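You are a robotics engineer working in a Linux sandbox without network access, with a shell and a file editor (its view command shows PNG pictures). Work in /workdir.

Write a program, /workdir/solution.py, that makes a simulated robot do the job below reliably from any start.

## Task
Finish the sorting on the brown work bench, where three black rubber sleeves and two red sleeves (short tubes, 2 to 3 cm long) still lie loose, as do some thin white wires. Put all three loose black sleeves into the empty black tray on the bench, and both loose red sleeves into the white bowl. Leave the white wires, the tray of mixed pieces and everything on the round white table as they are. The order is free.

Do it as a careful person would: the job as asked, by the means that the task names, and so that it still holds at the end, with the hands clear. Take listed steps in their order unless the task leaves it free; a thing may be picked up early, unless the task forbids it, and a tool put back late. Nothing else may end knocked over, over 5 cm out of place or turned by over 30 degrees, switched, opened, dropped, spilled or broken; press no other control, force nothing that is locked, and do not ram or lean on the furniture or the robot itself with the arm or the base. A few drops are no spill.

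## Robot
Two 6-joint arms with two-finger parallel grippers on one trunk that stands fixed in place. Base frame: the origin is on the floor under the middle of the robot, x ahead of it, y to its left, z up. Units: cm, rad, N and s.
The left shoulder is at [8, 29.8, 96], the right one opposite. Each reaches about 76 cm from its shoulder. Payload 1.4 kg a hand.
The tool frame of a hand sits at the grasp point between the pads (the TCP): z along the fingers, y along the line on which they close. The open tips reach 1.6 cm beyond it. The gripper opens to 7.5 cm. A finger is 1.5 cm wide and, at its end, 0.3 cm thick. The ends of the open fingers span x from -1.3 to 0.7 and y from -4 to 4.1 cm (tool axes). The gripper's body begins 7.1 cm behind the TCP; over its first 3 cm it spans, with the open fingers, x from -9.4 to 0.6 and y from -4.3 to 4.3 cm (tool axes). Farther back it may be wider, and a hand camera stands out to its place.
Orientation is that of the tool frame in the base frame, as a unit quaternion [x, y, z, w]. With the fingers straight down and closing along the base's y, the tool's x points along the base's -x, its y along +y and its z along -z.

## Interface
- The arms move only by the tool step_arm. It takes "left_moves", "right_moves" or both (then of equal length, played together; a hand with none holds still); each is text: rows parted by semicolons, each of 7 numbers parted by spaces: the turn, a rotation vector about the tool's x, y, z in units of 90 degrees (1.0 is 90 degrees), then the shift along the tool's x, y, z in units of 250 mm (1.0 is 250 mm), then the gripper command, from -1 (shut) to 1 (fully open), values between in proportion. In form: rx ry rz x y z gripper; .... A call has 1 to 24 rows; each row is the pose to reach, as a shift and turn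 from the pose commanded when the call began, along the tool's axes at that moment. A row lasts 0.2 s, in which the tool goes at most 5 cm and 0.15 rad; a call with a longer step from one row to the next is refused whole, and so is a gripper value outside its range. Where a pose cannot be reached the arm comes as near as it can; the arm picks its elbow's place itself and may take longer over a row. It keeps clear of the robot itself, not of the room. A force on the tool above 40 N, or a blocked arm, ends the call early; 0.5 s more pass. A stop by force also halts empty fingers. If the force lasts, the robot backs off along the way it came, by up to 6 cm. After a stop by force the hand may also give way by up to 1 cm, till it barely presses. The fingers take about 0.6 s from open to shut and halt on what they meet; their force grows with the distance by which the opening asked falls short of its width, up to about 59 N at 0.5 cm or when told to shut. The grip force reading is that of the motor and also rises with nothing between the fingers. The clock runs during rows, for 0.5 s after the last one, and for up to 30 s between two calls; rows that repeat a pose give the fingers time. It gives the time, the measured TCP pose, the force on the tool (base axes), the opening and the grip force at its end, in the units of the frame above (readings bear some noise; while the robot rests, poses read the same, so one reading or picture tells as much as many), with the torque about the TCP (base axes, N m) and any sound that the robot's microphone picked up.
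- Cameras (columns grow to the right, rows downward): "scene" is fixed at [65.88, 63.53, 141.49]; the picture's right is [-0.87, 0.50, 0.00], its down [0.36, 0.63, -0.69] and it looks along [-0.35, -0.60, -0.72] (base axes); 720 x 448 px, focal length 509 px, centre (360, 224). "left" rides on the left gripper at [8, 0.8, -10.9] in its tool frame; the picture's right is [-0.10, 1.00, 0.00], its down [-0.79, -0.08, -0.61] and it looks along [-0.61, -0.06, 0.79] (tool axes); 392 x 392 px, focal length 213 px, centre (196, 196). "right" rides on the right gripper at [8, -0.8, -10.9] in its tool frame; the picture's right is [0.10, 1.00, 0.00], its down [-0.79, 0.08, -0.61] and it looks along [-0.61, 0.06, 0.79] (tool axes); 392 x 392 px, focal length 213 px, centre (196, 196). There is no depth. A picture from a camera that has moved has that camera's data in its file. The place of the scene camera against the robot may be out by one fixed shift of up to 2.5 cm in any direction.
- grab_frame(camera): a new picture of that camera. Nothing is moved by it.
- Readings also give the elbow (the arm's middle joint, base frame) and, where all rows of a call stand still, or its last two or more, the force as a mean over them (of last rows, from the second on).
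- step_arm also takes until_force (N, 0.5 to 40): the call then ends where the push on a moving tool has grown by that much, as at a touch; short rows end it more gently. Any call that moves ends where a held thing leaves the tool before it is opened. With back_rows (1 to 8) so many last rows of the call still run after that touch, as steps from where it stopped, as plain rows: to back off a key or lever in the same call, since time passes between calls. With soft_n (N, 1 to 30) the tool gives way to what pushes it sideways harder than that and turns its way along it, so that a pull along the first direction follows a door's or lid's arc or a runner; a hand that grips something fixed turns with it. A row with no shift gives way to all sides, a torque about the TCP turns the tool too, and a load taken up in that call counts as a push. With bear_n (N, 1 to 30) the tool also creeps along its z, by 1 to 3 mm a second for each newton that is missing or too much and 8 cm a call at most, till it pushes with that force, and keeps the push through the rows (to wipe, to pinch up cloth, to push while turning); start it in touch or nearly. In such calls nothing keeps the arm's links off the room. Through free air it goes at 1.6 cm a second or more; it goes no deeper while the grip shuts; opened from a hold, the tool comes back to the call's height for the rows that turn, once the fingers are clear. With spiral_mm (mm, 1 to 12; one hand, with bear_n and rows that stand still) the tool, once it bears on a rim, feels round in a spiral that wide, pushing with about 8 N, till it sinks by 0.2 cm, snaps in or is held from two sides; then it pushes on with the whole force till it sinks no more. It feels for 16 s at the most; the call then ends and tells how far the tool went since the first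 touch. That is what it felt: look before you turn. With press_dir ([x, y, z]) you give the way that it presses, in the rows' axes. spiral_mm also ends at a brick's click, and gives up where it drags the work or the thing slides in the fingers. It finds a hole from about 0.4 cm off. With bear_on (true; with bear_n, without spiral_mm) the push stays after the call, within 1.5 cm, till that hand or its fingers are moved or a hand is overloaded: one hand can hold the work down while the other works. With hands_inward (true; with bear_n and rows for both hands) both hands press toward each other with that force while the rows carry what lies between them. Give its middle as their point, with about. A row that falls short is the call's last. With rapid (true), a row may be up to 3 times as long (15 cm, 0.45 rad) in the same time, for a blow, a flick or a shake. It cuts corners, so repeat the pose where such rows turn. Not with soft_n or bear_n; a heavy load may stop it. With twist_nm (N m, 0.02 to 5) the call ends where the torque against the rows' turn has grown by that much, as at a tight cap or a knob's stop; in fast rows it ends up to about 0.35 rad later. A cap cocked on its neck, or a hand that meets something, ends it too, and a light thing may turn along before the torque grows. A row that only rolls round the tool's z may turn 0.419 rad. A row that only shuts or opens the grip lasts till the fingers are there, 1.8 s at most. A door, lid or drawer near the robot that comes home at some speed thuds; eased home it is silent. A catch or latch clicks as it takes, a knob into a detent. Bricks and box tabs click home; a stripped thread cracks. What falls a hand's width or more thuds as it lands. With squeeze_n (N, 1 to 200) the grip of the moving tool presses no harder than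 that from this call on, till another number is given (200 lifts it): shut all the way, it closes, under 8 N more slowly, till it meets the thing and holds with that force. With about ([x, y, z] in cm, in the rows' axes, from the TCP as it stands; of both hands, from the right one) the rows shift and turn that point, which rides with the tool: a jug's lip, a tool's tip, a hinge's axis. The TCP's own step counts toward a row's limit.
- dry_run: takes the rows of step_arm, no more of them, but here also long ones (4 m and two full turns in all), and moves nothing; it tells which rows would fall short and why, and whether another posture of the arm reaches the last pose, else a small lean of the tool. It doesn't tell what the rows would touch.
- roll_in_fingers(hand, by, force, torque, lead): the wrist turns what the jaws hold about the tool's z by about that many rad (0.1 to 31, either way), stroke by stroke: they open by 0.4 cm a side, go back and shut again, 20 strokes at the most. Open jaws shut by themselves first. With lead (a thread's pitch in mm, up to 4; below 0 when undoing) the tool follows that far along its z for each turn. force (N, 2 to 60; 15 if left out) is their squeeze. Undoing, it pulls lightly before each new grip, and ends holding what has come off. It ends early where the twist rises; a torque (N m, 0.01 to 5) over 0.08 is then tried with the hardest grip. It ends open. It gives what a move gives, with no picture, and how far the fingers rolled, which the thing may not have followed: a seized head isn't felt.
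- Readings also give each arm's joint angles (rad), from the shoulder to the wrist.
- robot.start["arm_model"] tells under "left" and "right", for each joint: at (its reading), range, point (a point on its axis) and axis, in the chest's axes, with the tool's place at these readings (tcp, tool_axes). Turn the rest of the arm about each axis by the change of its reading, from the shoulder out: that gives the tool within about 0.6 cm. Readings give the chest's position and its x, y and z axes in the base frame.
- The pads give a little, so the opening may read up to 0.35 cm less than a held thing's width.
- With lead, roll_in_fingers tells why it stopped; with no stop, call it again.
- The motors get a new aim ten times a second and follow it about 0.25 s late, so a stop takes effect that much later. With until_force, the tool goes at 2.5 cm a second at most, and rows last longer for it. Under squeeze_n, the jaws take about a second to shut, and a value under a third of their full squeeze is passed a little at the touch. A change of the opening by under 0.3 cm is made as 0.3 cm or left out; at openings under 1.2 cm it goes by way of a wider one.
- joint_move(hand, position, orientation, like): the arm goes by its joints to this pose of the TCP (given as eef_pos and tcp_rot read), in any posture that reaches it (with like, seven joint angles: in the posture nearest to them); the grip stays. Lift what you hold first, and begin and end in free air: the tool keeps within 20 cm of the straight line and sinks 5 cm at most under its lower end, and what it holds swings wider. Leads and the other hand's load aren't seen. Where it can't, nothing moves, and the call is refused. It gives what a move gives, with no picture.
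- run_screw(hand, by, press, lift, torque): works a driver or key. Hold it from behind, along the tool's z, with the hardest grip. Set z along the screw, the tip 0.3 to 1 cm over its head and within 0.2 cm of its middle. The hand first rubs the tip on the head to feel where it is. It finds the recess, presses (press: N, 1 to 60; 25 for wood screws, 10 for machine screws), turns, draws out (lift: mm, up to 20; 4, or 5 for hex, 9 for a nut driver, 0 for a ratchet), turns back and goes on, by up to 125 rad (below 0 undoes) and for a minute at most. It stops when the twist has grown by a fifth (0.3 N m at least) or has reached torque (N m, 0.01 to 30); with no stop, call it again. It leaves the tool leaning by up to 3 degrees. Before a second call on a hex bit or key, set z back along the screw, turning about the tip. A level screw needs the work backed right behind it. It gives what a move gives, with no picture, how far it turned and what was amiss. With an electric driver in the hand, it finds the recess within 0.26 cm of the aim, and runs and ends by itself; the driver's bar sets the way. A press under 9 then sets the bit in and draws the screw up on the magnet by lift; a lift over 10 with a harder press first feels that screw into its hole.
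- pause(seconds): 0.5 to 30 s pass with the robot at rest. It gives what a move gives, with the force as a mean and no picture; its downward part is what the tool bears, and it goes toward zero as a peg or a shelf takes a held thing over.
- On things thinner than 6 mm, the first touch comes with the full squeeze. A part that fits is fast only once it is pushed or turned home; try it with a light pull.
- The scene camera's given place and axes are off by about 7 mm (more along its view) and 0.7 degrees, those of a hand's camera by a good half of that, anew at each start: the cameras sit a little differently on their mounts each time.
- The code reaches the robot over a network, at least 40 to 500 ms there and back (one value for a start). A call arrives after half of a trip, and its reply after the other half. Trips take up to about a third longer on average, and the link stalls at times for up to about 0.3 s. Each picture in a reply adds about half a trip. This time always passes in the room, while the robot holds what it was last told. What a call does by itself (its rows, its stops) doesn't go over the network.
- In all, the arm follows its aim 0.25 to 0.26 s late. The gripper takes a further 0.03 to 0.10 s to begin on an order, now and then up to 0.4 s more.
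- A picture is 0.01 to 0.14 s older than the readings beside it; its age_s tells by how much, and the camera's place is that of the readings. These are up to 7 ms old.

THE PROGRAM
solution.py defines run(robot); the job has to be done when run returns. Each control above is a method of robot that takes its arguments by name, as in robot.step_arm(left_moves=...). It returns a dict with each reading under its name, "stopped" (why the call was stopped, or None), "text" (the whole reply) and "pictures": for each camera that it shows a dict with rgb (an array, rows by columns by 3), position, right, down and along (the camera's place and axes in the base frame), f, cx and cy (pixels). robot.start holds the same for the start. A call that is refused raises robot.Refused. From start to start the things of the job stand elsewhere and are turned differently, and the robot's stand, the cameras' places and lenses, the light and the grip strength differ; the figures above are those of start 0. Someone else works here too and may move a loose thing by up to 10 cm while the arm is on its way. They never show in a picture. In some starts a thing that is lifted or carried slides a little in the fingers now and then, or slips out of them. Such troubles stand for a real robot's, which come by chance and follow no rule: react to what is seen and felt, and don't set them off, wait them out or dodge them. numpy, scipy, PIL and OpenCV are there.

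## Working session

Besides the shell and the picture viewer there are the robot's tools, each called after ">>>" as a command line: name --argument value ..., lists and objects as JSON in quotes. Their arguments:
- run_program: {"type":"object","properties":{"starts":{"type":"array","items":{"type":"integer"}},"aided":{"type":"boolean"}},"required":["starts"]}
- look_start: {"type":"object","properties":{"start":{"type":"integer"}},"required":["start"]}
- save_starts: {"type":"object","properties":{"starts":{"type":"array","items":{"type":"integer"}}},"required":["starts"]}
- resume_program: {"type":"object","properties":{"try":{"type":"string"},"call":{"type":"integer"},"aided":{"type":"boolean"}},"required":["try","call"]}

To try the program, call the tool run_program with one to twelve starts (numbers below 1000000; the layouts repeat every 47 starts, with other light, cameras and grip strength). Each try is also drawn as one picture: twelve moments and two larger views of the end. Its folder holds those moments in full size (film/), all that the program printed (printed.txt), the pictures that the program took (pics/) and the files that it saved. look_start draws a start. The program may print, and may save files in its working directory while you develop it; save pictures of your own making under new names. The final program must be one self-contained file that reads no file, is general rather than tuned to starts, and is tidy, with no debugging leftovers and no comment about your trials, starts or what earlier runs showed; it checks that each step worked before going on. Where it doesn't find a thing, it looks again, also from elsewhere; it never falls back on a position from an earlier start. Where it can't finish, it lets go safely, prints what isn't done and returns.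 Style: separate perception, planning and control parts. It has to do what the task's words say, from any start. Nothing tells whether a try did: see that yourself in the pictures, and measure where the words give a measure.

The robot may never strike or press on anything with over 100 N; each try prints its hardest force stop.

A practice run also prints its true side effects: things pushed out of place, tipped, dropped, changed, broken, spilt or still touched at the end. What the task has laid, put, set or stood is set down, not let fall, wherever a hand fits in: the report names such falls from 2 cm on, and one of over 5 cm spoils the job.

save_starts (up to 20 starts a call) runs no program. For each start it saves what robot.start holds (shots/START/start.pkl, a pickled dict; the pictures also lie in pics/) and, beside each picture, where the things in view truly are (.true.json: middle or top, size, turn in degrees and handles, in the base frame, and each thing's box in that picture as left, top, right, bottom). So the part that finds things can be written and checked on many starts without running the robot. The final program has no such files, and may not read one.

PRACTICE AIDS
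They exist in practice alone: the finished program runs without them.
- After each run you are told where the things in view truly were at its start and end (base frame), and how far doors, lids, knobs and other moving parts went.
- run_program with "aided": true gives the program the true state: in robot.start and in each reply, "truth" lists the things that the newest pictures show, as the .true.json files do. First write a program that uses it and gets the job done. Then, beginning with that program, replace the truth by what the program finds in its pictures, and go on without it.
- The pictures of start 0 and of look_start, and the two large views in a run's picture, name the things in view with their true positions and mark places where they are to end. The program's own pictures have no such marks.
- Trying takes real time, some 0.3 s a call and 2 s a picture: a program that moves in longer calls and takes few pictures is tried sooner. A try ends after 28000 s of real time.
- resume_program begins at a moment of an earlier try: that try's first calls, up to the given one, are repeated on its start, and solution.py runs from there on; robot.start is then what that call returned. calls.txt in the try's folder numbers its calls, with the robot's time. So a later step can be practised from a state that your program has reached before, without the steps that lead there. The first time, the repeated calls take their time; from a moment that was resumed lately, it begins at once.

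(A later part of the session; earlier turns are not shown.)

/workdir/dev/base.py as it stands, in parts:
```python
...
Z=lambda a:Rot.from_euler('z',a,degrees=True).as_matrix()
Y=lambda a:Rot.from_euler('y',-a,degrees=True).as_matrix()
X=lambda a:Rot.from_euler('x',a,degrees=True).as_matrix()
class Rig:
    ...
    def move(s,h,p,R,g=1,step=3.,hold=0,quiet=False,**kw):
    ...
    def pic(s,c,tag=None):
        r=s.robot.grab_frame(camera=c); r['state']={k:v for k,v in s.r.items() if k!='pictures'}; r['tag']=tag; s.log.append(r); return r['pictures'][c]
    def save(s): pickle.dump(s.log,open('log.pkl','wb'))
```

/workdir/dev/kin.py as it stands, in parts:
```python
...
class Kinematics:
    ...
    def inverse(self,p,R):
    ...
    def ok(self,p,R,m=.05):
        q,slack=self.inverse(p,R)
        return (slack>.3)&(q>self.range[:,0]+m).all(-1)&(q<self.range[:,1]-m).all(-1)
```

```bash
cd /workdir && cut -c1-420 runs/004_start0/printed.txt | grep -v "^left_\|^chest"
```

```text
left [22. 36. 98.] at [22.18 36.23 98.01] err [0.18 0.23 0.01] [ 0.1  0.4 -0.2] F [3.5, -0.4, 2.5] op 7.51 0.1 None 1.6
{'stopped': None, 'text': 'every row is in reach', 'every row is in reach': '', 'truth': [{'name': 'black sleeve', 'centre': [36.2, 12.7, 72.6], 'size': [2.9, 1.2, 1.1], 'yaw': 50.0, 'tilt': 0, 'foot_top_z': [72.0, 73.1]}, {'name': 'spare tray', 'centre': [53.5, 3.3, 74.7], 'size': [16.2, 16.2, 5.5], 'yaw': -10.0, 'tilt': 0, 'foot_top_z': [72.0, 77.5]}, {'name': 'black sleeve', 'centre': [36.4, -0.9, 72.6], 'size': [
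right hand would fall short: row 2 (row 2: joint 4 at its end (1 is at the shoulder); short by 35.5 cm and 0.0 rad; no clear posture reaches the last pose from here)
right [41. -8. 88.] at [40.76 -7.95 88.17] err [-0.24  0.05  0.17] [-0.2  0.2 -0.1] F [-8.5, -3.8, -2.0] op 2.26 0.1 None 3.9
right [41. -8. 77.] at [41.2  -7.66 77.59] err [0.2  0.34 0.59] [ 0.4 -0.8 -0.2] F [0.5, -0.6, 1.6] op 2.26 0.1 None 5.3
right [41. -8. 75.] at [41.16 -7.73 75.46] err [0.16 0.27 0.46] [ 0.3 -0.5 -0.2] F [0.5, 1.2, 1.4] op 2.26 0.0 None 6.2
right [41.  -8.  74.7] at [41.21 -7.74 75.26] err [0.21 0.26 0.56] [ 0.2 -0.4 -0.3] F [0.4, 0.6, 2.7] op 2.26 0.1 None 7.0
right [41.  -8.  74.4] at [41.25 -7.72 75.05] err [0.25 0.28 0.65] [ 0.3 -0.6 -0.3] F [0.2, -0.1, 1.9] op 2.26 0.2 None 7.8
right [41.  -8.  74.1] at [41.31 -7.7  74.71] err [0.31 0.3  0.61] [ 0.3 -0.6 -0.3] F [-0.6, 1.2, 1.1] op 2.26 0.1 None 8.7
right [41.  -8.  73.8] at [41.33 -7.69 74.45] err [0.33 0.31 0.65] [ 0.4 -0.8 -0.3] F [-0.5, 0.7, 2.1] op 2.26 0.1 None 9.5
right [41.  -8.  73.5] at [41.31 -7.66 74.23] err [0.31 0.34 0.73] [ 0.3 -0.6 -0.3] F [-0.3, 0.5, 3.0] op 2.26 0.1 None 10.3
right [41.  -8.  73.2] at [41.33 -7.67 74.22] err [0.33 0.33 1.02] [ 0.4 -0.8 -0.3] F [-0.6, -0.4, 3.1] op 2.26 0.1 None 11.1
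right [41.  -8.  72.9] at [41.33 -7.66 74.18] err [0.33 0.34 1.28] [ 0.4 -0.8 -0.3] F [-2.5, -1.0, 5.3] op 2.26 0.0 None 12.0
right [41.  -8.  72.6] at [41.33 -7.69 74.12] err [0.33 0.31 1.52] [ 0.4 -0.8 -0.3] F [-4.4, -2.4, 7.2] op 2.26 0.0 None 12.8
right [41.  -8.  72.3] at [41.51 -7.53 73.85] err [0.51 0.47 1.55] [ 0.7 -1.3 -0.2] F [-6.7, -3.7, 6.2] op 2.22 0.1 None 13.7
right [41. -8. 72.] at [41.55 -7.69 73.71] err [0.55 0.31 1.71] [ 0.7 -1.2 -0.3] F [-2.9, -1.0, 6.3] op 2.26 0.1 None 14.5
right [41.  -8.  71.7] at [41.6  -7.59 73.57] err [0.6  0.41 1.87] [ 0.7 -1.3 -0.3] F [-2.8, -2.9, 8.1] op 2.26 0.0 None 15.3
right [41. -8. 72.] at [41.61 -7.6  73.6 ] err [0.61 0.4  1.6 ] [ 0.7 -1.3 -0.3] F [-4.3, -2.0, 6.2] op 2.26 0.0 None 16.1
right [41.  -8.  72.4] at [41.6  -7.62 73.64] err [0.6  0.38 1.24] [ 0.7 -1.3 -0.3] F [-2.8, -1.4, 5.1] op 2.26 0.1 None 17.0
right [41.  -8.  72.8] at [41.57 -7.58 73.66] err [0.57 0.42 0.86] [ 0.7 -1.3 -0.2] F [-0.5, 0.6, 4.4] op 2.26 0.1 None 17.8
right [41.  -8.  73.2] at [41.58 -7.69 73.67] err [0.58 0.31 0.47] [ 0.7 -1.2 -0.4] F [-2.2, -0.4, 1.8] op 2.26 0.1 None 18.7
right [41.  -8.  73.6] at [41.35 -7.78 73.75] err [0.35 0.22 0.15] [ 0.4 -0.8 -0.3] F [5.2, 1.8, -0.8] op 2.26 0.0 None 19.5
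right [41. -8. 74.] at [41.02 -7.92 73.81] err [ 0.02  0.08 -0.19] [-0.1  0.1 -0.2] F [2.5, 0.5, -1.4] op 2.26 0.1 None 20.3
right [41.  -8.  74.4] at [40.85 -8.01 73.89] err [-0.15 -0.01 -0.51] [-0.3  0.5 -0.3] F [2.5, 1.4, -2.0] op 2.26 0.1 None 21.1
right [41.  -8.  74.8] at [40.71 -8.15 74.08] err [-0.29 -0.15 -0.72] [-0.5  0.8 -0.3] F [1.8, 0.5, -2.4] op 2.26 0.1 None 22.1
right [41.  -8.  75.2] at [40.72 -8.09 74.59] err [-0.28 -0.09 -0.61] [-0.5  0.6 -0.2] F [-1.8, -0.4, -1.6] op 2.26 0.1 None 22.9
right [41.  -8.  75.6] at [40.7  -8.2  74.87] err [-0.3  -0.2  -0.73] [-0.5  0.8 -0.3] F [1.5, 0.8, -2.3] op 2.26 0.0 None 23.7
jm [40.64 -8.16 77.3 ] 24.6
right [41.  -8.  76.5] at [41.33 -7.89 77.01] err [0.33 0.11 0.51] [ 0.4 -0.8 -0.3] F [0.8, 0.0, 2.2] op 2.26 0.0 None 25.4
right [41.  -8.  71.5] at [41.22 -7.81 76.87] err [0.22 0.19 5.37] [ 0.3 -0.5 -0.2] F [0.5, 0.4, -0.5] op 2.26 0.1 stopped in row 2 (right hand): the force on the tool changed by as much as was asked; the commanded pose now lies on the row's line, as far along as the tool got 26.5
still [41.22 -7.81 76.87] [0.8, -0.2, -0.3]
right [41.  -8.  75.5] at [41.   -7.94 80.39] err [0.   0.06 4.89] [-0.2  0.2 -0.2] F [4.2, 2.0, -2.1] op 2.26 0.1 None 28.5
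jm [41.36 -7.75 78.72] 29.4
right [41.  -8.  76.5] at [41.22 -7.82 76.91] err [0.22 0.18 0.41] [ 0.3 -0.4 -0.3] F [-0.4, -0.5, 1.0] op 2.26 0.2 None 30.2
right [41.  -8.  71.5] at [41.21 -7.91 76.39] err [0.21 0.09 4.89] [ 0.3 -0.5 -0.3] F [0.3, 0.2, 0.2] op 2.26 0.1 stopped in row 4 (right hand): the force on the tool changed by as much as was asked; the commanded pose now lies on the row's line, as far along as the tool got 31.6
clock: 31.6
right_eef_pos: [41.21, -7.91, 76.39]
right_tcp_rot: [-0.171, 0.985, 0.002, 0.005]
right_contact_force: [0.3, 0.2, 0.2]
right_moment: [0.03, 0.05, -0.04]
right_opening: 2.26
right_finger_force: 0.1
right_joint angles: [0.539, 0.929, 0.0, 1.351, 0.852, 1.571, 0.197]
right_elbow: [25.78, -18.1, 111.8]
right joints allow a turn about the tool's z of: [1.92, -2.269]
stopped in row 4 (right hand): the force on the tool changed by as much as was asked; the commanded pose now lies on the row's line, as far along as the tool got
still [41.21 -7.91 76.39] [0.2, 1.0, -0.4]
right [41.  -8.  75.5] at [40.87 -8.03 79.68] err [-0.13 -0.03  4.18] [-0.1  0.1 -0.2] F [5.3, 2.9, -2.6] op 2.26 0.0 None 33.7
jm [41.41 -7.7  78.81] 34.5
right [41.  -8.  76.5] at [41.25 -7.84 76.94] err [0.25 0.16 0.44] [ 0.3 -0.6 -0.1] F [4.5, 3.1, 0.0] op 2.26 0.1 None 35.4
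right [41.  -8.  71.5] at [41.23 -7.83 73.74] err [0.23 0.17 2.24] [ 0.2 -0.3 -0.1] F [-0.8, -0.4, 0.3] op 2.26 0.0 stopped in row 16 (right hand): the force on the tool changed by as much as was asked; the commanded pose now lies on the row's line, as far along as the tool got 39.1
still [41.23 -7.82 73.74] [-1.9, -0.7, 1.4]
right [41.  -8.  75.5] at [40.8  -8.2  77.01] err [-0.2  -0.2   1.51] [-0.2  0.3 -0.2] F [1.4, 2.2, -3.2] op 2.26 0.0 None 41.2
right [ 58. -27.  88.] at [ 57.68 -26.9   88.25] err [-0.32  0.1   0.25] [-0.2  0.2 -0.2] F [-7.8, -0.2, -0.5] op 2.26 0.0 None 44.6
right [ 58. -27.  77.] at [ 58.27 -26.94  77.85] err [0.27 0.06 0.85] [-0.2 -0.7 -0. ] F [-0.2, 1.4, 1.4] op 2.26 0.1 None 46.0
right [ 58. -27.  75.] at [ 58.3  -26.94  75.74] err [0.3  0.06 0.74] [-0.2 -0.5 -0. ] F [-1.2, 0.7, 2.5] op 2.26 0.0 None 46.8
right [ 58.  -27.   74.7] at [ 58.34 -26.94  75.59] err [0.34 0.06 0.89] [-0.2 -0.8 -0. ] F [-0.1, 0.5, 2.2] op 2.26 0.0 None 47.7
right [ 58.  -27.   74.4] at [ 58.34 -26.93  75.26] err [0.34 0.07 0.86] [-0.2 -0.8 -0. ] F [0.4, 0.0, 2.4] op 2.26 0.0 None 48.5
right [ 58.  -27.   74.1] at [ 58.32 -26.95  75.  ] err [0.32 0.05 0.9 ] [-0.2 -0.8 -0. ] F [0.1, 0.8, 0.9] op 2.26 0.0 None 49.4
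right [ 58.  -27.   73.8] at [ 58.33 -26.95  74.59] err [0.33 0.05 0.79] [-0.2 -0.8 -0. ] F [0.3, -0.6, 1.0] op 2.26 0.2 None 50.2
right [ 58.  -27.   73.5] at [ 58.29 -26.94  74.2 ] err [0.29 0.06 0.7 ] [-0.2 -0.7 -0. ] F [1.2, 0.2, 1.9] op 2.26 0.1 None 51.0
right [ 58.  -27.   73.2] at [ 58.22 -26.93  73.79] err [0.22 0.07 0.59] [-0.2 -0.4 -0. ] F [-1.0, -0.1, 0.2] op 2.26 0.1 None 51.9
right [ 58.  -27.   72.9] at [ 58.26 -26.9   73.61] err [0.26 0.1  0.71] [-0.2 -0.5 -0. ] F [0.1, 0.5, 0.8] op 2.26 0.0 None 52.7
right [ 58.  -27.   72.6] at [ 58.31 -26.89  73.58] err [0.31 0.11 0.98] [-0.1 -0.5 -0. ] F [-1.2, 0.5, 2.8] op 2.26 0.1 None 53.5
right [ 58.  -27.   72.3] at [ 58.31 -26.92  73.56] err [0.31 0.08 1.26] [-0.2 -0.5 -0. ] F [-2.4, -0.3, 3.8] op 2.26 0.0 None 54.3
right [ 58. -27.  72.] at [ 58.31 -26.94  73.53] err [0.31 0.06 1.53] [-0.2 -0.5 -0. ] F [-3.5, -0.2, 5.5] op 2.26 0.0 None 55.2
right [ 58.  -27.   71.7] at [ 58.31 -26.95  73.52] err [0.31 0.05 1.82] [-0.2 -0.5 -0. ] F [-3.0, 0.9, 6.7] op 2.26 0.0 None 56.0
right [ 58. -27.  72.] at [ 58.33 -26.95  73.56] err [0.33 0.05 1.56] [-0.2 -0.7 -0. ] F [2.4, 1.0, 3.9] op 2.26 0.0 None 57.0
right [ 58.  -27.   72.4] at [ 58.32 -26.92  73.58] err [0.32 0.08 1.18] [-0.2 -0.7 -0. ] F [2.9, 0.5, 3.1] op 2.26 0.0 None 57.9
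right [ 58.  -27.   72.8] at [ 58.31 -26.9   73.58] err [0.31 0.1  0.78] [-0.2 -0.7 -0. ] F [1.0, 0.8, 2.8] op 2.26 0.1 None 58.7
right [ 58.  -27.   73.2] at [ 58.31 -26.93  73.6 ] err [0.31 0.07 0.4 ] [-0.2 -0.7 -0. ] F [0.0, 0.5, 0.7] op 2.26 0.1 None 59.6
right [ 58.  -27.   73.6] at [ 58.31 -26.91  73.62] err [0.31 0.09 0.02] [-0.2 -0.7 -0. ] F [3.1, 0.1, 0.2] op 2.26 0.4 None 60.4
right [ 58. -27.  74.] at [ 58.31 -26.9   73.66] err [ 0.31  0.1  -0.34] [-0.2 -0.7 -0. ] F [2.2, 0.3, -1.1] op 2.26 0.1 None 61.2
right [ 58.  -27.   74.4] at [ 57.9  -26.95  73.68] err [-0.1   0.05 -0.72] [-0.2  0.3 -0. ] F [6.3, 0.1, -2.6] op 2.26 0.1 None 62.0
right [ 58.  -27.   74.8] at [ 57.74 -26.94  73.95] err [-0.26  0.06 -0.85] [-0.2  0.6 -0. ] F [2.4, 0.0, -2.8] op 2.26 0.1 None 62.9
right [ 58.  -27.   75.2] at [ 57.59 -26.97  74.2 ] err [-0.41  0.03 -1.  ] [-0.2  1.  -0. ] F [1.5, 0.5, -1.7] op 2.26 0.1 None 63.7
right [ 58.  -27.   75.6] at [ 57.55 -27.01  74.55] err [-0.45 -0.01 -1.05] [-0.2  1.  -0. ] F [0.1, 0.5, -2.1] op 2.26 0.0 None 64.5
jm [ 57.61 -26.92  77.09] 65.4
right [ 58.  -27.   76.5] at [ 58.28 -27.    77.1 ] err [0.28 0.   0.6 ] [-0.2 -0.7 -0. ] F [-3.1, 1.0, 1.4] op 2.26 0.0 None 66.2
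right [ 58.  -27.   71.5] at [ 58.18 -26.84  77.08] err [0.18 0.16 5.58] [-0.2 -0.5 -0. ] F [-1.0, -0.7, -0.3] op 2.26 0.0 stopped in row 2 (right hand): the force on the tool changed by as much as was asked; the commanded pose now lies on the row's line, as far along as the tool got 67.2
still [ 58.18 -26.84  77.08] [-1.1, 0.3, -0.2]
right [ 58.  -27.   75.5] at [ 57.88 -26.86  80.04] err [-0.12  0.14  4.54] [-0.1  0.4  0.1] F [-1.5, -0.3, -3.0] op 2.26 0.1 None 69.2
jm [ 58.46 -26.9   78.99] 70.1
right [ 58.  -27.   76.5] at [ 58.2  -26.94  77.17] err [0.2  0.06 0.67] [-0.2 -0.5 -0. ] F [0.1, 0.5, 1.1] op 2.26 0.1 None 70.9
right [ 58.  -27.   71.5] at [ 58.18 -26.86  76.32] err [0.18 0.14 4.82] [-0.1 -0.4  0.1] F [-1.3, -0.1, -0.3] op 2.26 0.0 stopped in row 5 (right hand): the force on the tool changed by as much as was asked; the commanded pose now lies on the row's line, as far along as the tool got 72.5
clock: 72.5
right_eef_pos: [58.18, -26.86, 76.32]
right_tcp_rot: [-0.001, 0.976, -0.001, 0.22]
right_contact_force: [-1.3, -0.1, -0.3]
right_moment: [-0.01, 0.0, 0.02]
right_opening: 2.26
right_finger_force: 0.0
right_joint angles: [0.065, 0.949, 0.0, 1.332, 0.417, 1.602, 0.058]
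right_elbow: [29.39, -28.5, 111.41]
right joints allow a turn about the tool's z of: [1.92, -2.094]
stopped in row 5 (right hand): the force on the tool changed by as much as was asked; the commanded pose now lies on the row's line, as far along as the tool got
still [ 58.19 -26.86  76.33] [-1.5, -1.0, 0.2]
right [ 58.  -27.   75.5] at [ 57.89 -26.92  79.47] err [-0.11  0.08  3.97] [-0.2  0.2 -0. ] F [-4.1, -0.3, -1.8] op 2.26 0.0 None 74.6
jm [ 58.55 -26.9   79.08] 75.4
right [ 58.  -27.   76.5] at [ 58.15 -26.92  77.07] err [0.15 0.08 0.57] [ 0.1 -0.5  0. ] F [-0.2, 0.1, 2.3] op 2.26 0.2 None 76.3
right [ 58.  -27.   71.5] at [ 58.1  -26.89  73.65] err [0.1  0.11 2.15] [0. 0. 0.] F [-2.7, 0.6, 0.9] op 2.26 0.0 stopped in row 15 (right hand): the force on the tool changed by as much as was asked; the commanded pose now lies on the row's line, as far along as the tool got 79.8
still [ 58.11 -26.89  73.66] [1.4, 0.1, 0.1]
right [ 58.  -27.   75.5] at [ 57.43 -26.85  76.46] err [-0.57  0.15  0.96] [-0.   1.2  0.1] F [1.4, 0.2, -2.1] op 2.26 0.1 None 81.9
clock: 82.8
right_eef_pos: [58.1, -26.97, 87.93]
right_tcp_rot: [0.0, 0.976, 0.0, 0.219]
right_contact_force: [-0.5, 0.1, -1.6]
right_moment: [0.0, -0.09, -0.03]
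right_opening: 2.26
right_finger_force: 0.1
right_joint angles: [0.063, 0.798, 0.0, 1.129, 0.775, 1.597, 0.056]
right_elbow: [26.8, -28.71, 114.39]
```

```bash
cd /workdir && cat dev/base.py dev/kin.py > solution.py; cat >> solution.py <<'E'
def run(robot):
    g=Rig(robot); s=robot.start; rng=np.random.default_rng(int(s['left_eef_pos'][0]*100))
    K={h:Kinematics(s['arm_model'][h],np.array(s['chest position'])) for h in ('left','right')}
    g.log.append(dict(s,state=s,tag='start'))
    G=-.25
    def go(h,p,R):
        g.r=robot.joint_move(hand=h,position=list(map(float,p)),orientation=Rot.from_matrix(R).as_quat().tolist()); g.cmd[h]=[np.array(p,float),R]
        g.move(h,p,R,G); g.r['cmd']=(np.array(p,float),R)
    park={'left':([22,36,97],Z(20)@D),'right':([22,-36,97],Z(-20)@D)}
    for h in park: go(h,*park[h])
    g.pic('scene')
    T=s['truth']; sl=[t for t in T if 'sleeve' in t['name']]; cont=[t for t in T if t['name'] in('spare tray','cereal bowl')]
    ys=[t['centre'][1] for t in sl]; mid=np.mean(ys)
    for h in park:
        b=K[h].base; n=0
        while n<14:
            y=rng.uniform(mid-5,mid+25) if h=='left' else rng.uniform(mid-25,mid+5)
            p=np.array([rng.uniform(35,68),y,rng.uniform(84,99)])
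            az=np.degrees(np.arctan2(*(p-b)[1::-1])); tilt=rng.uniform(-15,45); R=Z(az)@Y(tilt)@X(rng.uniform(-15,15))@Z(rng.uniform(-105,105))@D
            if not K[h].ok(p,R,.1) or (p+R@[9,0,-12])[2]<85 or (tilt>15 and K[h].inverse(p,R)[1]>5): continue
            try: go(h,p+[0,0,0],R) if p[2]>90 and g.cmd[h][0][2]>90 else (g.move(h,p,R,G,hold=1),go(h,p,R))
            except robot.Refused as e: print(e); continue
            g.pic(h); n+=1
        go(h,*park[h])
    g.pic('scene')
    g.save()
E
```

```text
(no output)
```

>>> run_program --starts '[1,4,12,13,15,17]' --aided true

```text
start 1: the program ran to its end; ended at 113 s after 113 calls; force stops 0; side effects: none; picture: runs/005_start1/film.png
truly, at the start (base frame, cm): black sleeve middle [35.5, 10.0, 72.6], turned -55.0 degrees; spare tray middle [59.5, -0.1, 74.7], turned 3.0 degrees; black sleeve middle [42.7, -11.0, 72.6], turned 37.0 degrees; black sleeve middle [36.6, -20.3, 72.6], turned -123.0 degrees; red sleeve middle [53.0, 29.8, 72.4], turned -176.0 degrees; cereal bowl middle [67.5, 24.1, 75.4], turned -22.0 degrees; red sleeve middle [41.2, 36.1, 72.4], turned -45.0 degrees; white wire middle [39.0, 18.3, 72.1], turned 0.0 degrees; white wire middle [43.0, -17.2, 72.1], turned -30.0 degrees; white wire middle [53.0, -15.2, 72.1], turned -90.0 degrees
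truly, at the end (base frame, cm): black sleeve middle [35.5, 10.0, 72.6], turned -55.0 degrees; spare tray middle [59.5, -0.1, 74.7], turned 3.0 degrees; black sleeve middle [42.7, -11.0, 72.6], turned 37.0 degrees; black sleeve middle [36.6, -20.3, 72.6], turned -123.0 degrees; red sleeve middle [53.0, 29.8, 72.4], turned -176.0 degrees; cereal bowl middle [67.5, 24.1, 75.4], turned -22.0 degrees; red sleeve middle [41.2, 36.1, 72.4], turned -45.0 degrees; white wire middle [39.0, 18.3, 72.1], turned 0.0 degrees; white wire middle [43.0, -17.2, 72.1], turned -30.0 degrees; white wire middle [53.0, -15.2, 72.1], turned -90.0 degrees
96.46] err [-0.05 -0.    0.37] [ 0.4 -0.2 -0.1] F [-2.2, -2.7, 0.0] op 2.83 0.0 None 77.6
right [46.82  0.38 86.35] at [46.84  0.31 87.08] err [ 0.02 -0.07  0.73] [ 0.3 -0.6 -0.2] F [1.3, 0.8, 1.3] op 2.83 0.1 None 79.4
right [46.82  0.38 86.35] at [46.8   0.34 86.93] err [-0.02 -0.04  0.58] [ 0.1 -0.5 -0.1] F [-3.5, -1.9, -0.1] op 2.83 0.0 None 80.9
right [57.73 11.72 97.62] at [57.59 11.68 98.01] err [-0.14 -0.04  0.39] [-0.   0.  -0.7] F [-8.5, -7.6, -2.9] op 2.83 0.2 None 83.3
right [57.73 11.72 97.62] at [57.66 11.63 98.03] err [-0.07 -0.09  0.41] [ 0.2 -0.2 -0.7] F [-1.2, 0.4, 0.6] op 2.83 0.0 None 84.8
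right [ 41.11 -14.62  95.18] at [ 41.17 -14.49  94.79] err [ 0.06  0.13 -0.39] [0.  0.4 0.2] F [4.6, 2.8, 0.5] op 2.83 0.1 None 87.0
right [42.6   6.8  84.71] at [42.65  6.66 84.99] err [ 0.05 -0.14  0.28] [ 0.1 -0.3 -0.4] F [-4.1, -4.6, 0.4] op 2.83 0.1 None 89.4
right [42.6   6.8  84.71] at [42.67  6.64 84.99] err [ 0.07 -0.16  0.28] [ 0.1 -0.3 -0.4] F [-3.1, -4.7, 0.0] op 2.83 0.1 None 90.9
right [ 57.04 -13.87  85.11] at [ 57.03 -13.81  85.52] err [-0.01  0.06  0.41] [ 0.5 -0.3  0.5] F [-9.9, -2.4, 0.0] op 2.83 0.2 None 93.5
right [ 57.04 -13.87  85.11] at [ 57.04 -13.79  85.55] err [-0.    0.08  0.44] [ 0.5 -0.4  0.5] F [-8.1, -2.8, -0.9] op 2.83 0.0 None 95.1
right [ 53.93 -13.1   84.54] at [ 54.06 -13.11  83.76] err [ 0.13 -0.01 -0.78] [0.  0.6 0.3] F [7.9, 1.5, 0.1] op 2.83 0.1 None 96.3
right [ 53.93 -13.1   84.54] at [ 53.94 -13.13  83.84] err [ 0.01 -0.03 -0.7 ] [-0.1  0.8  0.2] F [7.5, 2.0, 0.3] op 2.83 0.2 None 97.8
right [36.07 -1.9  91.59] at [36.16 -1.79 91.08] err [ 0.09  0.11 -0.51] [ 0.2  0.5 -0.3] F [3.2, 2.8, -0.5] op 2.83 0.1 None 101.2
right [36.07 -1.9  91.59] at [36.15 -1.79 91.08] err [ 0.08  0.11 -0.51] [ 0.2  0.5 -0.3] F [1.8, 3.5, -0.7] op 2.83 0.1 None 102.8
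right [52.97 -1.77 87.95] at [52.72 -1.85 88.41] err [-0.25 -0.08  0.46] [ 0.2 -0.2 -0.3] F [-5.0, -4.2, -0.7] op 2.83 0.1 None 104.8
right [52.97 -1.77 87.95] at [52.93 -1.74 88.46] err [-0.04  0.03  0.51] [ 0.3 -0.5 -0.3] F [-5.5, -3.4, -0.8] op 2.83 0.1 None 106.3
right [ 39.85 -14.53  87.06] at [ 39.85 -14.46  86.41] err [-0.    0.07 -0.65] [-0.1  0.4  0.5] F [4.5, 2.2, -0.6] op 2.83 0.0 None 109.5
right [ 39.85 -14.53  87.06] at [ 39.86 -14.47  86.42] err [ 0.01  0.06 -0.64] [-0.1  0.4  0.5] F [3.9, 2.6, -0.9] op 2.83 0.0 None 111.0
right [ 22. -36.  97.] at [ 22.12 -36.13  97.06] err [ 0.12 -0.13  0.06] [-0.5  0.3 -0.1] F [2.5, -0.7, 0.6] op 2.83 0.1 None 113.3

start 4: the program ran to its end; ended at 135 s after 115 calls; force stops 0; side effects: none; picture: runs/005_start4/film.png
truly, at the start (base frame, cm): black sleeve middle [42.5, -4.0, 72.6], turned -88.0 degrees; spare tray middle [69.3, -14.1, 74.7], turned 66.0 degrees; black sleeve middle [54.4, -7.3, 72.6], turned -6.0 degrees; black sleeve middle [37.9, -2.6, 72.6], turned 102.0 degrees; red sleeve middle [45.5, 25.9, 72.4], turned 66.0 degrees; cereal bowl middle [54.1, 10.6, 75.4], turned -1.0 degrees; red sleeve middle [39.7, 17.9, 72.4], turned 120.0 degrees; white wire middle [40.5, 10.5, 72.1], turned 0.0 degrees; white wire middle [44.5, -25.0, 72.1], turned -30.0 degrees
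truly, at the end (base frame, cm): black sleeve middle [42.5, -4.0, 72.6], turned -88.0 degrees; spare tray middle [69.3, -14.1, 74.7], turned 66.0 degrees; black sleeve middle [54.4, -7.3, 72.6], turned -6.0 degrees; black sleeve middle [37.9, -2.6, 72.6], turned 102.0 degrees; red sleeve middle [45.5, 25.9, 72.4], turned 66.0 degrees; cereal bowl middle [54.1, 10.6, 75.4], turned -1.0 degrees; red sleeve middle [39.7, 17.9, 72.4], turned 120.0 degrees; white wire middle [44.5, -25.0, 72.1], turned -30.0 degrees
] err [-0.08 -0.19  0.46] [-0.3 -0.7 -0. ] F [-15.1, -1.5, -2.7] op 2.79 0.0 None 91.5
right [ 67.22 -15.34  89.24] at [ 67.27 -15.39  89.8 ] err [ 0.05 -0.05  0.56] [-0.3 -0.7  0.1] F [-9.1, -1.6, -1.3] op 2.79 0.0 None 93.3
right [45.89 -5.96 89.46] at [46.02 -5.93 88.97] err [ 0.13  0.03 -0.49] [ 0.5  0.5 -0.6] F [4.0, 3.4, 0.3] op 2.79 0.1 None 96.7
right [45.89 -5.96 89.46] at [46.   -5.9  88.97] err [ 0.11  0.06 -0.49] [ 0.5  0.5 -0.6] F [4.4, 2.2, 0.1] op 2.79 0.0 None 98.5
right [ 59.48 -17.64  89.87] at [ 59.19 -17.73  89.52] err [-0.29 -0.09 -0.35] [-0.4  0.5 -0.2] F [-4.6, -1.5, -1.1] op 2.79 0.1 None 100.8
right [ 59.48 -17.64  89.87] at [ 59.2  -17.73  89.54] err [-0.28 -0.09 -0.33] [-0.4  0.5 -0.2] F [-3.2, -1.0, -1.1] op 2.79 0.1 None 102.5
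right [39.09 -9.03 90.09] at [39.37 -8.97 89.89] err [ 0.28  0.06 -0.2 ] [-0.7  0.2 -0.6] F [3.1, 1.9, -0.5] op 2.79 0.2 None 105.3
right [39.09 -9.03 90.09] at [39.11 -9.16 89.61] err [ 0.02 -0.13 -0.48] [-0.8  0.4 -0.6] F [4.8, 3.7, 0.6] op 2.79 0.1 None 107.1
right [36.78 10.95 93.36] at [36.51 11.06 93.71] err [-0.27  0.11  0.35] [0.6 0.1 0.6] F [-3.5, -4.9, -0.8] op 2.79 0.0 None 109.4
right [ 44.83 -10.12  88.63] at [ 44.99 -10.27  88.92] err [ 0.16 -0.15  0.29] [-0.3 -0.8  0.4] F [-4.0, -1.4, 0.3] op 2.79 0.1 None 112.7
right [ 44.83 -10.12  88.63] at [ 44.97 -10.21  88.9 ] err [ 0.14 -0.09  0.27] [-0.3 -0.9  0.4] F [1.3, 0.1, 1.4] op 2.79 0.1 None 114.5
right [39.11  0.38 90.55] at [39.1   0.31 90.14] err [-0.01 -0.07 -0.41] [-0.5  1.2 -0.5] F [4.9, 4.2, 0.7] op 2.79 0.0 None 118.0
right [39.11  0.38 90.55] at [39.03  0.31 89.94] err [-0.08 -0.07 -0.61] [-0.5  1.2 -0.5] F [4.5, 4.2, 0.2] op 2.79 0.3 None 119.8
right [ 35.23 -14.96  92.51] at [ 35.18 -14.9   92.26] err [-0.05  0.06 -0.25] [-0.   0.6  0.5] F [2.8, 2.8, -0.6] op 2.79 0.0 None 122.2
right [65.68 -4.47 90.85] at [65.45 -4.4  91.34] err [-0.23  0.07  0.49] [ 0.2 -0.  -0.2] F [-8.3, -3.9, -0.4] op 2.79 0.1 None 124.9
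right [51.94  4.77 95.79] at [52.29  4.67 95.09] err [ 0.35 -0.1  -0.7 ] [-0.7  0.1 -0.2] F [4.4, 2.2, -0.3] op 2.79 0.1 None 127.8
right [36.03  7.5  87.51] at [36.24  7.26 88.25] err [ 0.21 -0.24  0.74] [ 0.4 -0.5  0. ] F [-5.5, -6.3, -1.1] op 2.79 0.1 None 130.3
right [36.03  7.5  87.51] at [36.24  7.35 88.09] err [ 0.21 -0.15  0.58] [ 0.2 -0.6 -0.1] F [-1.4, -1.1, 1.5] op 2.79 0.0 None 132.1
right [ 22. -36.  97.] at [ 22.26 -36.08  97.05] err [ 0.26 -0.08  0.05] [-0.5  0.1 -0. ] F [2.4, 0.6, 0.7] op 2.79 0.0 None 134.9

start 12: the program ran to its end; ended at 137 s after 111 calls; force stops 0; side effects: none; picture: runs/005_start12/film.png
truly, at the start (base frame, cm): black sleeve middle [39.3, 14.1, 72.6], turned -165.0 degrees; spare tray middle [71.2, -2.1, 74.7], turned 70.0 degrees; black sleeve middle [46.1, -1.6, 72.6], turned 73.0 degrees; black sleeve middle [42.7, -17.6, 72.6], turned -69.0 degrees; red sleeve middle [49.7, 29.2, 72.4], turned 140.0 degrees; cereal bowl middle [62.3, 18.8, 75.4], turned -7.0 degrees; red sleeve middle [57.9, 29.3, 72.4], turned -174.0 degrees; white wire middle [44.0, 17.4, 72.1], turned 0.0 degrees; white wire middle [48.0, -18.1, 72.1], turned -30.0 degrees; white wire middle [58.0, -16.1, 72.1], turned -90.0 degrees
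truly, at the end (base frame, cm): black sleeve middle [39.3, 14.1, 72.6], turned -165.0 degrees; spare tray middle [71.2, -2.1, 74.7], turned 70.0 degrees; black sleeve middle [46.1, -1.6, 72.6], turned 73.0 degrees; black sleeve middle [42.7, -17.6, 72.6], turned -69.0 degrees; red sleeve middle [49.7, 29.2, 72.4], turned 140.0 degrees; cereal bowl middle [62.3, 18.8, 75.4], turned -7.0 degrees; red sleeve middle [57.9, 29.3, 72.4], turned -174.0 degrees; white wire middle [44.0, 17.4, 72.1], turned 0.0 degrees; white wire middle [48.0, -18.1, 72.1], turned -30.0 degrees
-3.64 87.25] err [-0.07  0.1   0.28] [ 0.5 -0.2  0.5] F [-2.8, -1.9, 0.3] op 2.83 0.1 None 87.0
right [46.14 -1.89 98.08] at [46.   -1.73 98.25] err [-0.14  0.16  0.17] [ 0.4 -0.2  0.2] F [-6.6, -3.4, -3.5] op 2.83 0.1 None 90.0
right [46.14 -1.89 98.08] at [45.97 -1.76 98.41] err [-0.17  0.13  0.33] [ 0.3 -0.2  0.2] F [-4.6, -3.1, -2.6] op 2.83 0.0 None 92.0
right [42.24  5.2  87.75] at [42.41  4.94 88.13] err [ 0.17 -0.26  0.38] [-0.  -0.6  0.1] F [-11.4, -9.9, -2.9] op 2.83 0.1 None 94.5
right [42.24  5.2  87.75] at [42.41  5.09 88.17] err [ 0.17 -0.11  0.42] [ 0.1 -0.7  0.3] F [-0.3, -1.9, 0.9] op 2.83 0.1 None 96.5
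right [36.66 15.15 87.93] at [36.96 15.16 88.33] err [0.3  0.01 0.4 ] [ 0.2 -0.7 -0.6] F [0.5, 0.9, 0.0] op 2.83 0.0 None 100.2
right [36.66 15.15 87.93] at [36.95 15.18 88.31] err [0.29 0.03 0.38] [ 0.2 -0.7 -0.6] F [-0.1, -0.1, 0.5] op 2.83 0.1 None 102.2
right [ 51.65 -14.18  98.95] at [ 51.65 -14.03  98.46] err [-0.    0.15 -0.49] [ 0.3  0.5 -0.2] F [-2.4, -0.9, -1.7] op 2.83 0.1 None 106.0
right [ 51.65 -14.18  98.95] at [ 51.65 -14.03  98.47] err [-0.    0.15 -0.48] [ 0.4  0.5 -0.2] F [-1.8, 0.1, -1.8] op 2.83 0.1 None 108.1
right [ 35.75 -10.82  93.23] at [ 35.63 -10.73  92.97] err [-0.12  0.09 -0.26] [-0.1  0.5 -0.2] F [2.1, 1.7, 0.1] op 2.83 0.0 None 110.8
right [38.27 12.06 94.16] at [38.22 12.03 94.56] err [-0.05 -0.03  0.4 ] [ 0.4 -0.6 -0.1] F [-4.0, -5.7, -1.5] op 2.83 0.0 None 113.5
right [39.73 -6.64 98.63] at [39.8  -6.47 98.22] err [ 0.07  0.17 -0.41] [0.1 0.4 0.1] F [4.4, 3.1, 1.3] op 2.83 0.1 None 116.7
right [40.6  -5.18 84.89] at [40.75 -5.34 85.27] err [ 0.15 -0.16  0.38] [ 0.1 -0.5 -0.4] F [-6.1, -3.2, 0.9] op 2.83 0.1 None 121.2
right [40.6  -5.18 84.89] at [40.75 -5.33 85.28] err [ 0.15 -0.15  0.39] [ 0.1 -0.5 -0.4] F [-2.0, -2.2, 0.3] op 2.83 0.1 None 123.3
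right [ 40.02 -10.3   88.53] at [ 40.07 -10.26  88.08] err [ 0.05  0.04 -0.45] [-0.   0.7 -0.6] F [4.1, 2.5, -0.9] op 2.83 0.1 None 126.1
right [ 40.02 -10.3   88.53] at [ 40.06 -10.25  88.09] err [ 0.04  0.05 -0.44] [-0.   0.7 -0.6] F [2.7, 2.8, -0.2] op 2.83 0.1 None 128.1
right [56.86 -1.27 97.03] at [56.6  -1.47 97.35] err [-0.26 -0.2   0.32] [0.4 0.2 0.5] F [-5.7, -5.3, -1.6] op 2.83 0.0 None 131.8
right [56.86 -1.27 97.03] at [56.79 -1.38 97.4 ] err [-0.07 -0.11  0.37] [ 0.1 -0.3  0.3] F [-5.4, -5.0, -2.2] op 2.83 0.0 None 133.8
right [ 22. -36.  97.] at [ 21.96 -36.06  96.97] err [-0.04 -0.06 -0.03] [0.  0.7 0.2] F [2.9, -2.1, 0.9] op 2.83 0.1 None 136.9

start 13: the program ran to its end; ended at 137 s after 114 calls; force stops 0; side effects: none; picture: runs/005_start13/film.png
truly, at the start (base frame, cm): black sleeve middle [50.4, -2.2, 72.6], turned -148.0 degrees; spare tray middle [80.3, -15.8, 74.7], turned 173.0 degrees; black sleeve middle [59.4, -22.9, 72.6], turned 34.0 degrees; black sleeve middle [41.6, -19.8, 72.6], turned -156.0 degrees; red sleeve middle [48.0, 18.5, 72.4], turned -51.0 degrees; cereal bowl middle [70.9, 4.8, 75.4], turned -61.0 degrees; red sleeve middle [49.5, 23.6, 72.4], turned -178.0 degrees; white wire middle [54.1, 5.5, 72.1], turned 0.0 degrees; white wire middle [58.1, -30.0, 72.1], turned -30.0 degrees
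truly, at the end (base frame, cm): black sleeve middle [50.4, -2.2, 72.6], turned -148.0 degrees; spare tray middle [80.3, -15.8, 74.7], turned 173.0 degrees; black sleeve middle [59.4, -22.9, 72.6], turned 34.0 degrees; black sleeve middle [41.6, -19.8, 72.6], turned -156.0 degrees; red sleeve middle [48.0, 18.5, 72.4], turned -51.0 degrees; cereal bowl middle [70.9, 4.8, 75.4], turned -61.0 degrees; red sleeve middle [49.5, 23.6, 72.4], turned -178.0 degrees; white wire middle [58.1, -30.0, 72.1], turned -30.0 degrees
2] op 2.83 0.0 None 92.0
right [ 55.31 -20.66  88.51] at [ 55.26 -20.42  88.88] err [-0.05  0.24  0.37] [ 0.6 -0.5  0.1] F [-7.8, -2.6, -1.2] op 2.83 0.1 None 93.8
right [ 40.19 -11.22  92.61] at [ 40.34 -11.55  92.31] err [ 0.15 -0.33 -0.3 ] [-0.5  0.5  0. ] F [2.8, -0.3, -0.4] op 2.83 0.0 None 98.3
right [ 40.19 -11.22  92.61] at [ 40.31 -11.48  92.32] err [ 0.12 -0.26 -0.29] [-0.4  0.5  0.2] F [1.5, -0.9, -0.3] op 2.83 0.1 None 100.1
right [38.92 -9.33 84.73] at [38.79 -9.42 84.62] err [-0.13 -0.09 -0.11] [0.2 0.6 0.1] F [0.1, -0.4, 0.3] op 2.83 0.0 None 102.0
right [38.92 -9.33 84.73] at [38.79 -9.41 84.62] err [-0.13 -0.08 -0.11] [0.2 0.6 0.1] F [0.4, -1.8, 0.5] op 2.83 0.1 None 103.8
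right [ 45.88 -14.63  85.89] at [ 45.68 -14.39  86.15] err [-0.2   0.24  0.26] [ 0.6 -0.1  0.1] F [-5.4, -1.4, -0.3] op 2.83 0.1 None 106.5
right [ 45.88 -14.63  85.89] at [ 45.7  -14.39  86.16] err [-0.18  0.24  0.27] [ 0.6 -0.1  0.1] F [-5.4, -1.5, -0.1] op 2.83 0.0 None 108.3
right [ 41.32 -11.05  84.64] at [ 41.53 -11.21  84.89] err [ 0.21 -0.16  0.25] [-0.1 -0.7 -0.5] F [-7.3, -3.4, -1.3] op 2.83 0.0 None 110.8
right [ 41.32 -11.05  84.64] at [ 41.53 -11.2   84.89] err [ 0.21 -0.15  0.25] [-0.1 -0.7 -0.5] F [-6.2, -2.8, -0.3] op 2.83 0.1 None 112.6
right [ 45.86 -19.31  87.55] at [ 45.68 -19.03  86.98] err [-0.18  0.28 -0.57] [ 0.1  1.1 -0.2] F [5.1, 2.4, -0.8] op 2.83 0.0 None 115.1
right [ 45.86 -19.31  87.55] at [ 45.68 -19.04  86.99] err [-0.18  0.27 -0.56] [ 0.1  1.1 -0.2] F [4.5, 1.3, -0.9] op 2.83 0.0 None 117.0
right [ 63.8  -23.87  84.58] at [ 63.76 -23.94  84.81] err [-0.04 -0.07  0.23] [-0.3 -0.4  0.4] F [-7.5, 0.5, 0.2] op 2.83 0.1 None 120.4
right [ 63.8  -23.87  84.58] at [ 63.78 -23.89  84.85] err [-0.02 -0.02  0.27] [-0.2 -0.4  0.2] F [-0.1, -0.1, 0.5] op 2.83 0.1 None 122.3
right [ 53.28 -14.48  91.88] at [ 53.1  -14.58  91.1 ] err [-0.18 -0.1  -0.78] [ 0.1  1.1 -0.5] F [-1.8, -0.7, -1.2] op 2.83 0.1 None 126.9
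right [ 53.28 -14.48  91.88] at [ 53.1  -14.56  91.13] err [-0.18 -0.08 -0.75] [ 0.1  1.1 -0.5] F [1.0, -0.4, -1.8] op 2.83 0.0 None 128.8
right [ 37.09 -18.35  93.74] at [ 37.2  -18.28  93.59] err [ 0.11  0.07 -0.15] [-0.   0.5 -0.1] F [5.6, 2.8, 1.2] op 2.83 0.0 None 131.4
right [ 52.47 -15.98  98.98] at [ 52.45 -15.94  99.33] err [-0.02  0.04  0.35] [ 0.1 -0.6 -0.2] F [-6.6, -2.1, -2.6] op 2.83 0.0 None 134.0
right [ 22. -36.  97.] at [ 21.98 -36.21  96.98] err [-0.02 -0.21 -0.02] [-0.6  0.8  0.7] F [3.6, -1.1, 1.4] op 2.83 0.0 None 136.9

start 15: the program ran to its end; ended at 115 s after 114 calls; force stops 0; side effects: none; picture: runs/005_start15/film.png
truly, at the start (base frame, cm): black sleeve middle [35.3, -12.1, 72.6], turned 16.0 degrees; spare tray middle [65.9, -20.4, 74.7], turned 129.0 degrees; black sleeve middle [49.2, -10.9, 72.6], turned 164.0 degrees; black sleeve middle [33.8, -19.2, 72.6], turned 29.0 degrees; red sleeve middle [46.0, -1.2, 72.4], turned -155.0 degrees; cereal bowl middle [61.3, 3.7, 75.4], turned -136.0 degrees; red sleeve middle [44.7, 31.0, 72.4], turned -140.0 degrees; white wire middle [39.0, 1.7, 72.1], turned 0.0 degrees; white wire middle [43.0, -33.8, 72.1], turned -30.0 degrees; white wire middle [53.0, -31.8, 72.1], turned -90.0 degrees
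truly, at the end (base frame, cm): black sleeve middle [35.3, -12.1, 72.6], turned 16.0 degrees; spare tray middle [65.9, -20.4, 74.7], turned 129.0 degrees; black sleeve middle [49.2, -10.9, 72.6], turned 164.0 degrees; black sleeve middle [33.8, -19.2, 72.6], turned 29.0 degrees; red sleeve middle [46.0, -1.2, 72.4], turned -155.0 degrees; cereal bowl middle [61.3, 3.7, 75.4], turned -136.0 degrees; red sleeve middle [44.7, 31.0, 72.4], turned -140.0 degrees; white wire middle [43.0, -33.8, 72.1], turned -30.0 degrees; white wire middle [53.0, -31.8, 72.1], turned -90.0 degrees
 [-0.35 -0.2  -0.52] [-0.2  0.6 -0. ] F [-3.2, -3.7, -2.7] op 2.83 0.1 None 75.0
right [63.11 -5.15 94.28] at [63.03 -5.12 93.59] err [-0.08  0.03 -0.69] [-0.5  0.7  0.4] F [10.8, 7.1, 2.7] op 2.83 0.0 None 77.1
right [ 57.95 -24.78  87.93] at [ 58.23 -24.9   88.08] err [ 0.28 -0.12  0.15] [-0.4 -1.  -0. ] F [-1.3, 0.2, 0.8] op 2.83 0.0 None 80.1
right [ 57.95 -24.78  87.93] at [ 58.05 -24.85  88.06] err [ 0.1  -0.07  0.13] [-0.4 -0.6 -0.1] F [-2.8, 0.3, -0.7] op 2.83 0.0 None 81.7
right [ 36.62 -22.67  91.85] at [ 36.97 -22.64  91.64] err [ 0.35  0.03 -0.21] [ 0.2  0.  -0.4] F [3.9, 0.6, 0.4] op 2.83 0.1 None 84.4
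right [ 36.62 -22.67  91.85] at [ 36.75 -22.65  91.61] err [ 0.13  0.02 -0.24] [ 0.1  0.2 -0.5] F [2.7, 0.7, -0.1] op 2.83 0.1 None 86.0
right [ 62.82 -20.61  87.23] at [ 62.35 -20.41  87.55] err [-0.47  0.2   0.32] [0.1 0.3 0.8] F [-5.4, -0.8, 0.1] op 2.83 0.1 None 88.8
right [ 62.82 -20.61  87.23] at [ 62.57 -20.39  87.56] err [-0.25  0.22  0.33] [0.1 0.  0.7] F [-3.0, -0.7, 0.3] op 2.83 0.0 None 90.4
right [51.73  0.01 95.58] at [51.86  0.05 94.85] err [ 0.13  0.04 -0.73] [0.  0.3 0.2] F [3.1, 1.2, -1.0] op 2.83 0.1 None 93.1
right [51.73  0.01 95.58] at [51.83  0.07 94.86] err [ 0.1   0.06 -0.72] [0.  0.4 0.3] F [2.4, 1.1, -0.6] op 2.83 0.1 None 94.8
right [ 37.44 -17.74  85.01] at [ 37.46 -17.48  84.73] err [ 0.02  0.26 -0.28] [0.1 0.1 0.3] F [2.8, -0.1, -0.2] op 2.83 0.1 None 97.5
right [ 37.44 -17.74  85.01] at [ 37.39 -17.53  84.76] err [-0.05  0.21 -0.25] [0.1 0.3 0.3] F [1.2, 1.4, -0.2] op 2.83 0.1 None 99.1
right [ 54.17 -21.21  98.57] at [ 54.1  -21.05  98.93] err [-0.07  0.16  0.36] [-0.1 -0.5 -0.3] F [-8.2, -1.7, -3.8] op 2.83 0.1 None 102.7
right [ 54.17 -21.21  98.57] at [ 54.1  -21.1   98.93] err [-0.07  0.11  0.36] [-0.1 -0.5 -0.3] F [-2.1, -0.2, 0.0] op 2.83 0.1 None 104.3
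right [36.73 -7.68 85.57] at [37.04 -7.63 85.96] err [0.31 0.05 0.39] [ 0.3 -0.7  0.2] F [-0.6, -1.3, 1.7] op 2.83 0.0 None 107.0
right [36.73 -7.68 85.57] at [37.04 -7.64 85.95] err [0.31 0.04 0.38] [ 0.3 -0.7  0.2] F [-1.0, -0.4, 1.4] op 2.83 0.1 None 108.6
right [ 40.9  -24.56  87.57] at [ 41.07 -24.48  87.34] err [ 0.17  0.08 -0.23] [-0.6  0.5 -0.5] F [3.0, 1.1, -1.5] op 2.83 0.0 None 110.8
right [ 40.9  -24.56  87.57] at [ 40.86 -24.56  87.31] err [-0.04  0.   -0.26] [-0.6  0.4 -0.4] F [3.3, 1.6, 0.1] op 2.83 0.0 None 112.4
right [ 22. -36.  97.] at [ 22.22 -36.13  96.93] err [ 0.22 -0.13 -0.07] [-0.4 -0.2 -0. ] F [1.1, 0.3, 0.5] op 2.83 0.1 None 114.6

start 17: the program ran to its end; ended at 172 s after 118 calls; force stops 0; side effects: none; picture: runs/005_start17/film.png
truly, at the start (base frame, cm): black sleeve middle [30.8, 1.7, 72.6], turned -180.0 degrees; spare tray middle [68.8, -6.9, 74.7], turned 2.0 degrees; black sleeve middle [42.9, -8.9, 72.6], turned 163.0 degrees; black sleeve middle [37.0, -27.8, 72.6], turned 49.0 degrees; red sleeve middle [40.5, 25.7, 72.4], turned -174.0 degrees; cereal bowl middle [49.9, 13.2, 75.4], turned -83.0 degrees; red sleeve middle [50.5, 26.6, 72.4], turned -34.0 degrees; white wire middle [42.3, -25.0, 72.1], turned -30.0 degrees; white wire middle [38.3, 10.5, 72.1], turned 0.0 degrees; white wire middle [62.2, 21.8, 72.1], turned -17.0 degrees; white wire middle [61.9, 23.5, 72.1], turned -6.0 degrees
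truly, at the end (base frame, cm): black sleeve middle [30.8, 1.7, 72.6], turned -180.0 degrees; spare tray middle [68.8, -6.9, 74.7], turned 2.0 degrees; black sleeve middle [42.9, -8.9, 72.6], turned 163.0 degrees; black sleeve middle [37.0, -27.8, 72.6], turned 49.0 degrees; red sleeve middle [40.5, 25.7, 72.4], turned -174.0 degrees; cereal bowl middle [59.7, 14.7, 75.4], turned -80.0 degrees; red sleeve middle [50.5, 26.6, 72.4], turned -34.0 degrees; white wire middle [42.3, -25.0, 72.1], turned -30.0 degrees; white wire middle [52.3, -23.0, 72.1], turned -90.0 degrees
39] err [-0.02 -0.15 -0.17] [-0.4  0.4 -0.6] F [2.5, 0.5, -0.3] op 2.82 0.1 None 116.7
right [52.42  5.42 87.24] at [52.57  5.36 87.8 ] err [ 0.15 -0.06  0.56] [ 0.8 -0.3 -0.5] F [6.6, 6.8, 1.5] op 2.82 0.1 None 120.1
right [52.42  5.42 87.24] at [52.49  5.44 87.71] err [0.07 0.02 0.47] [ 0.8 -0.2 -0.3] F [-0.4, -1.8, 0.4] op 2.82 0.1 None 122.3
right [ 43.14 -17.52  85.99] at [50.48  0.85 86.25] err [ 7.34 18.37  0.26] [  27.1   -8.6 -133.9] F [2.8, 3.3, -0.7] op 2.82 0.0 None 124.8
right [ 43.14 -17.52  85.99] at [ 43.1  -17.36  85.5 ] err [-0.04  0.16 -0.49] [0.1 0.6 0.3] F [2.4, 0.9, -1.1] op 2.82 0.1 None 128.4
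right [ 51.73 -12.58  89.73] at [ 51.81 -12.86  90.04] err [ 0.08 -0.28  0.31] [-0.  -0.9 -0.6] F [-6.8, -3.0, -0.6] op 2.82 0.1 None 131.9
right [ 51.73 -12.58  89.73] at [ 51.82 -12.8   90.14] err [ 0.09 -0.22  0.41] [-0.  -0.8 -0.6] F [-6.7, -2.9, -1.5] op 2.82 0.1 None 134.2
right [ 49.62 -21.48  92.68] at [ 49.59 -21.39  92.16] err [-0.03  0.09 -0.52] [-0.1  0.6 -0.1] F [6.7, 2.2, 1.0] op 2.82 0.1 None 137.9
right [ 49.62 -21.48  92.68] at [ 49.57 -21.4   92.13] err [-0.05  0.08 -0.55] [-0.1  0.8 -0. ] F [6.7, 1.5, 0.7] op 2.82 0.1 None 140.1
right [52.42 -3.71 85.8 ] at [52.37 -3.8  86.15] err [-0.05 -0.09  0.35] [ 0.5  0.2 -0.2] F [-5.1, -4.0, 0.3] op 2.82 0.0 None 143.2
right [52.42 -3.71 85.8 ] at [52.38 -3.72 86.18] err [-0.04 -0.01  0.38] [ 0.5  0.1 -0.1] F [-3.5, -2.0, 1.0] op 2.82 0.0 None 145.5
right [50.88  3.27 98.05] at [50.78  3.18 96.97] err [-0.1  -0.09 -1.08] [-0.8  1.1  0.1] F [3.2, 2.8, -1.0] op 2.82 0.0 None 148.8
right [50.88  3.27 98.05] at [50.89  3.2  97.19] err [ 0.01 -0.07 -0.86] [-0.6  0.8  0.2] F [4.1, 4.5, 1.3] op 2.82 0.1 None 151.1
right [39.97  6.87 89.18] at [39.91  6.86 88.5 ] err [-0.06 -0.01 -0.68] [-0.9  0.6  0.4] F [3.6, 2.8, 0.4] op 2.82 0.0 None 155.2
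right [39.97  6.87 89.18] at [39.87  6.82 88.51] err [-0.1  -0.05 -0.67] [-0.9  0.6  0.4] F [6.3, 5.5, 0.5] op 2.82 0.0 None 157.5
right [59.33 -9.05 93.87] at [59.18 -9.03 92.99] err [-0.15  0.02 -0.88] [-0.5  0.8 -0.3] F [-4.0, -1.8, -2.0] op 2.82 0.0 None 161.7
right [59.33 -9.05 93.87] at [59.2  -9.07 93.03] err [-0.13 -0.02 -0.84] [-0.6  0.7 -0.4] F [1.2, 0.5, -0.8] op 2.82 0.0 None 164.0
right [59.22 -0.25 95.58] at [59.07  0.05 96.28] err [-0.15  0.3   0.7 ] [ 0.9 -0.5  0.2] F [-2.2, -1.7, 0.8] op 2.82 0.1 None 167.1
right [ 22. -36.  97.] at [ 21.89 -36.08  97.03] err [-0.11 -0.08  0.03] [-0.1  0.7  0.4] F [2.1, -0.7, 2.1] op 2.82 0.0 None 170.7
```

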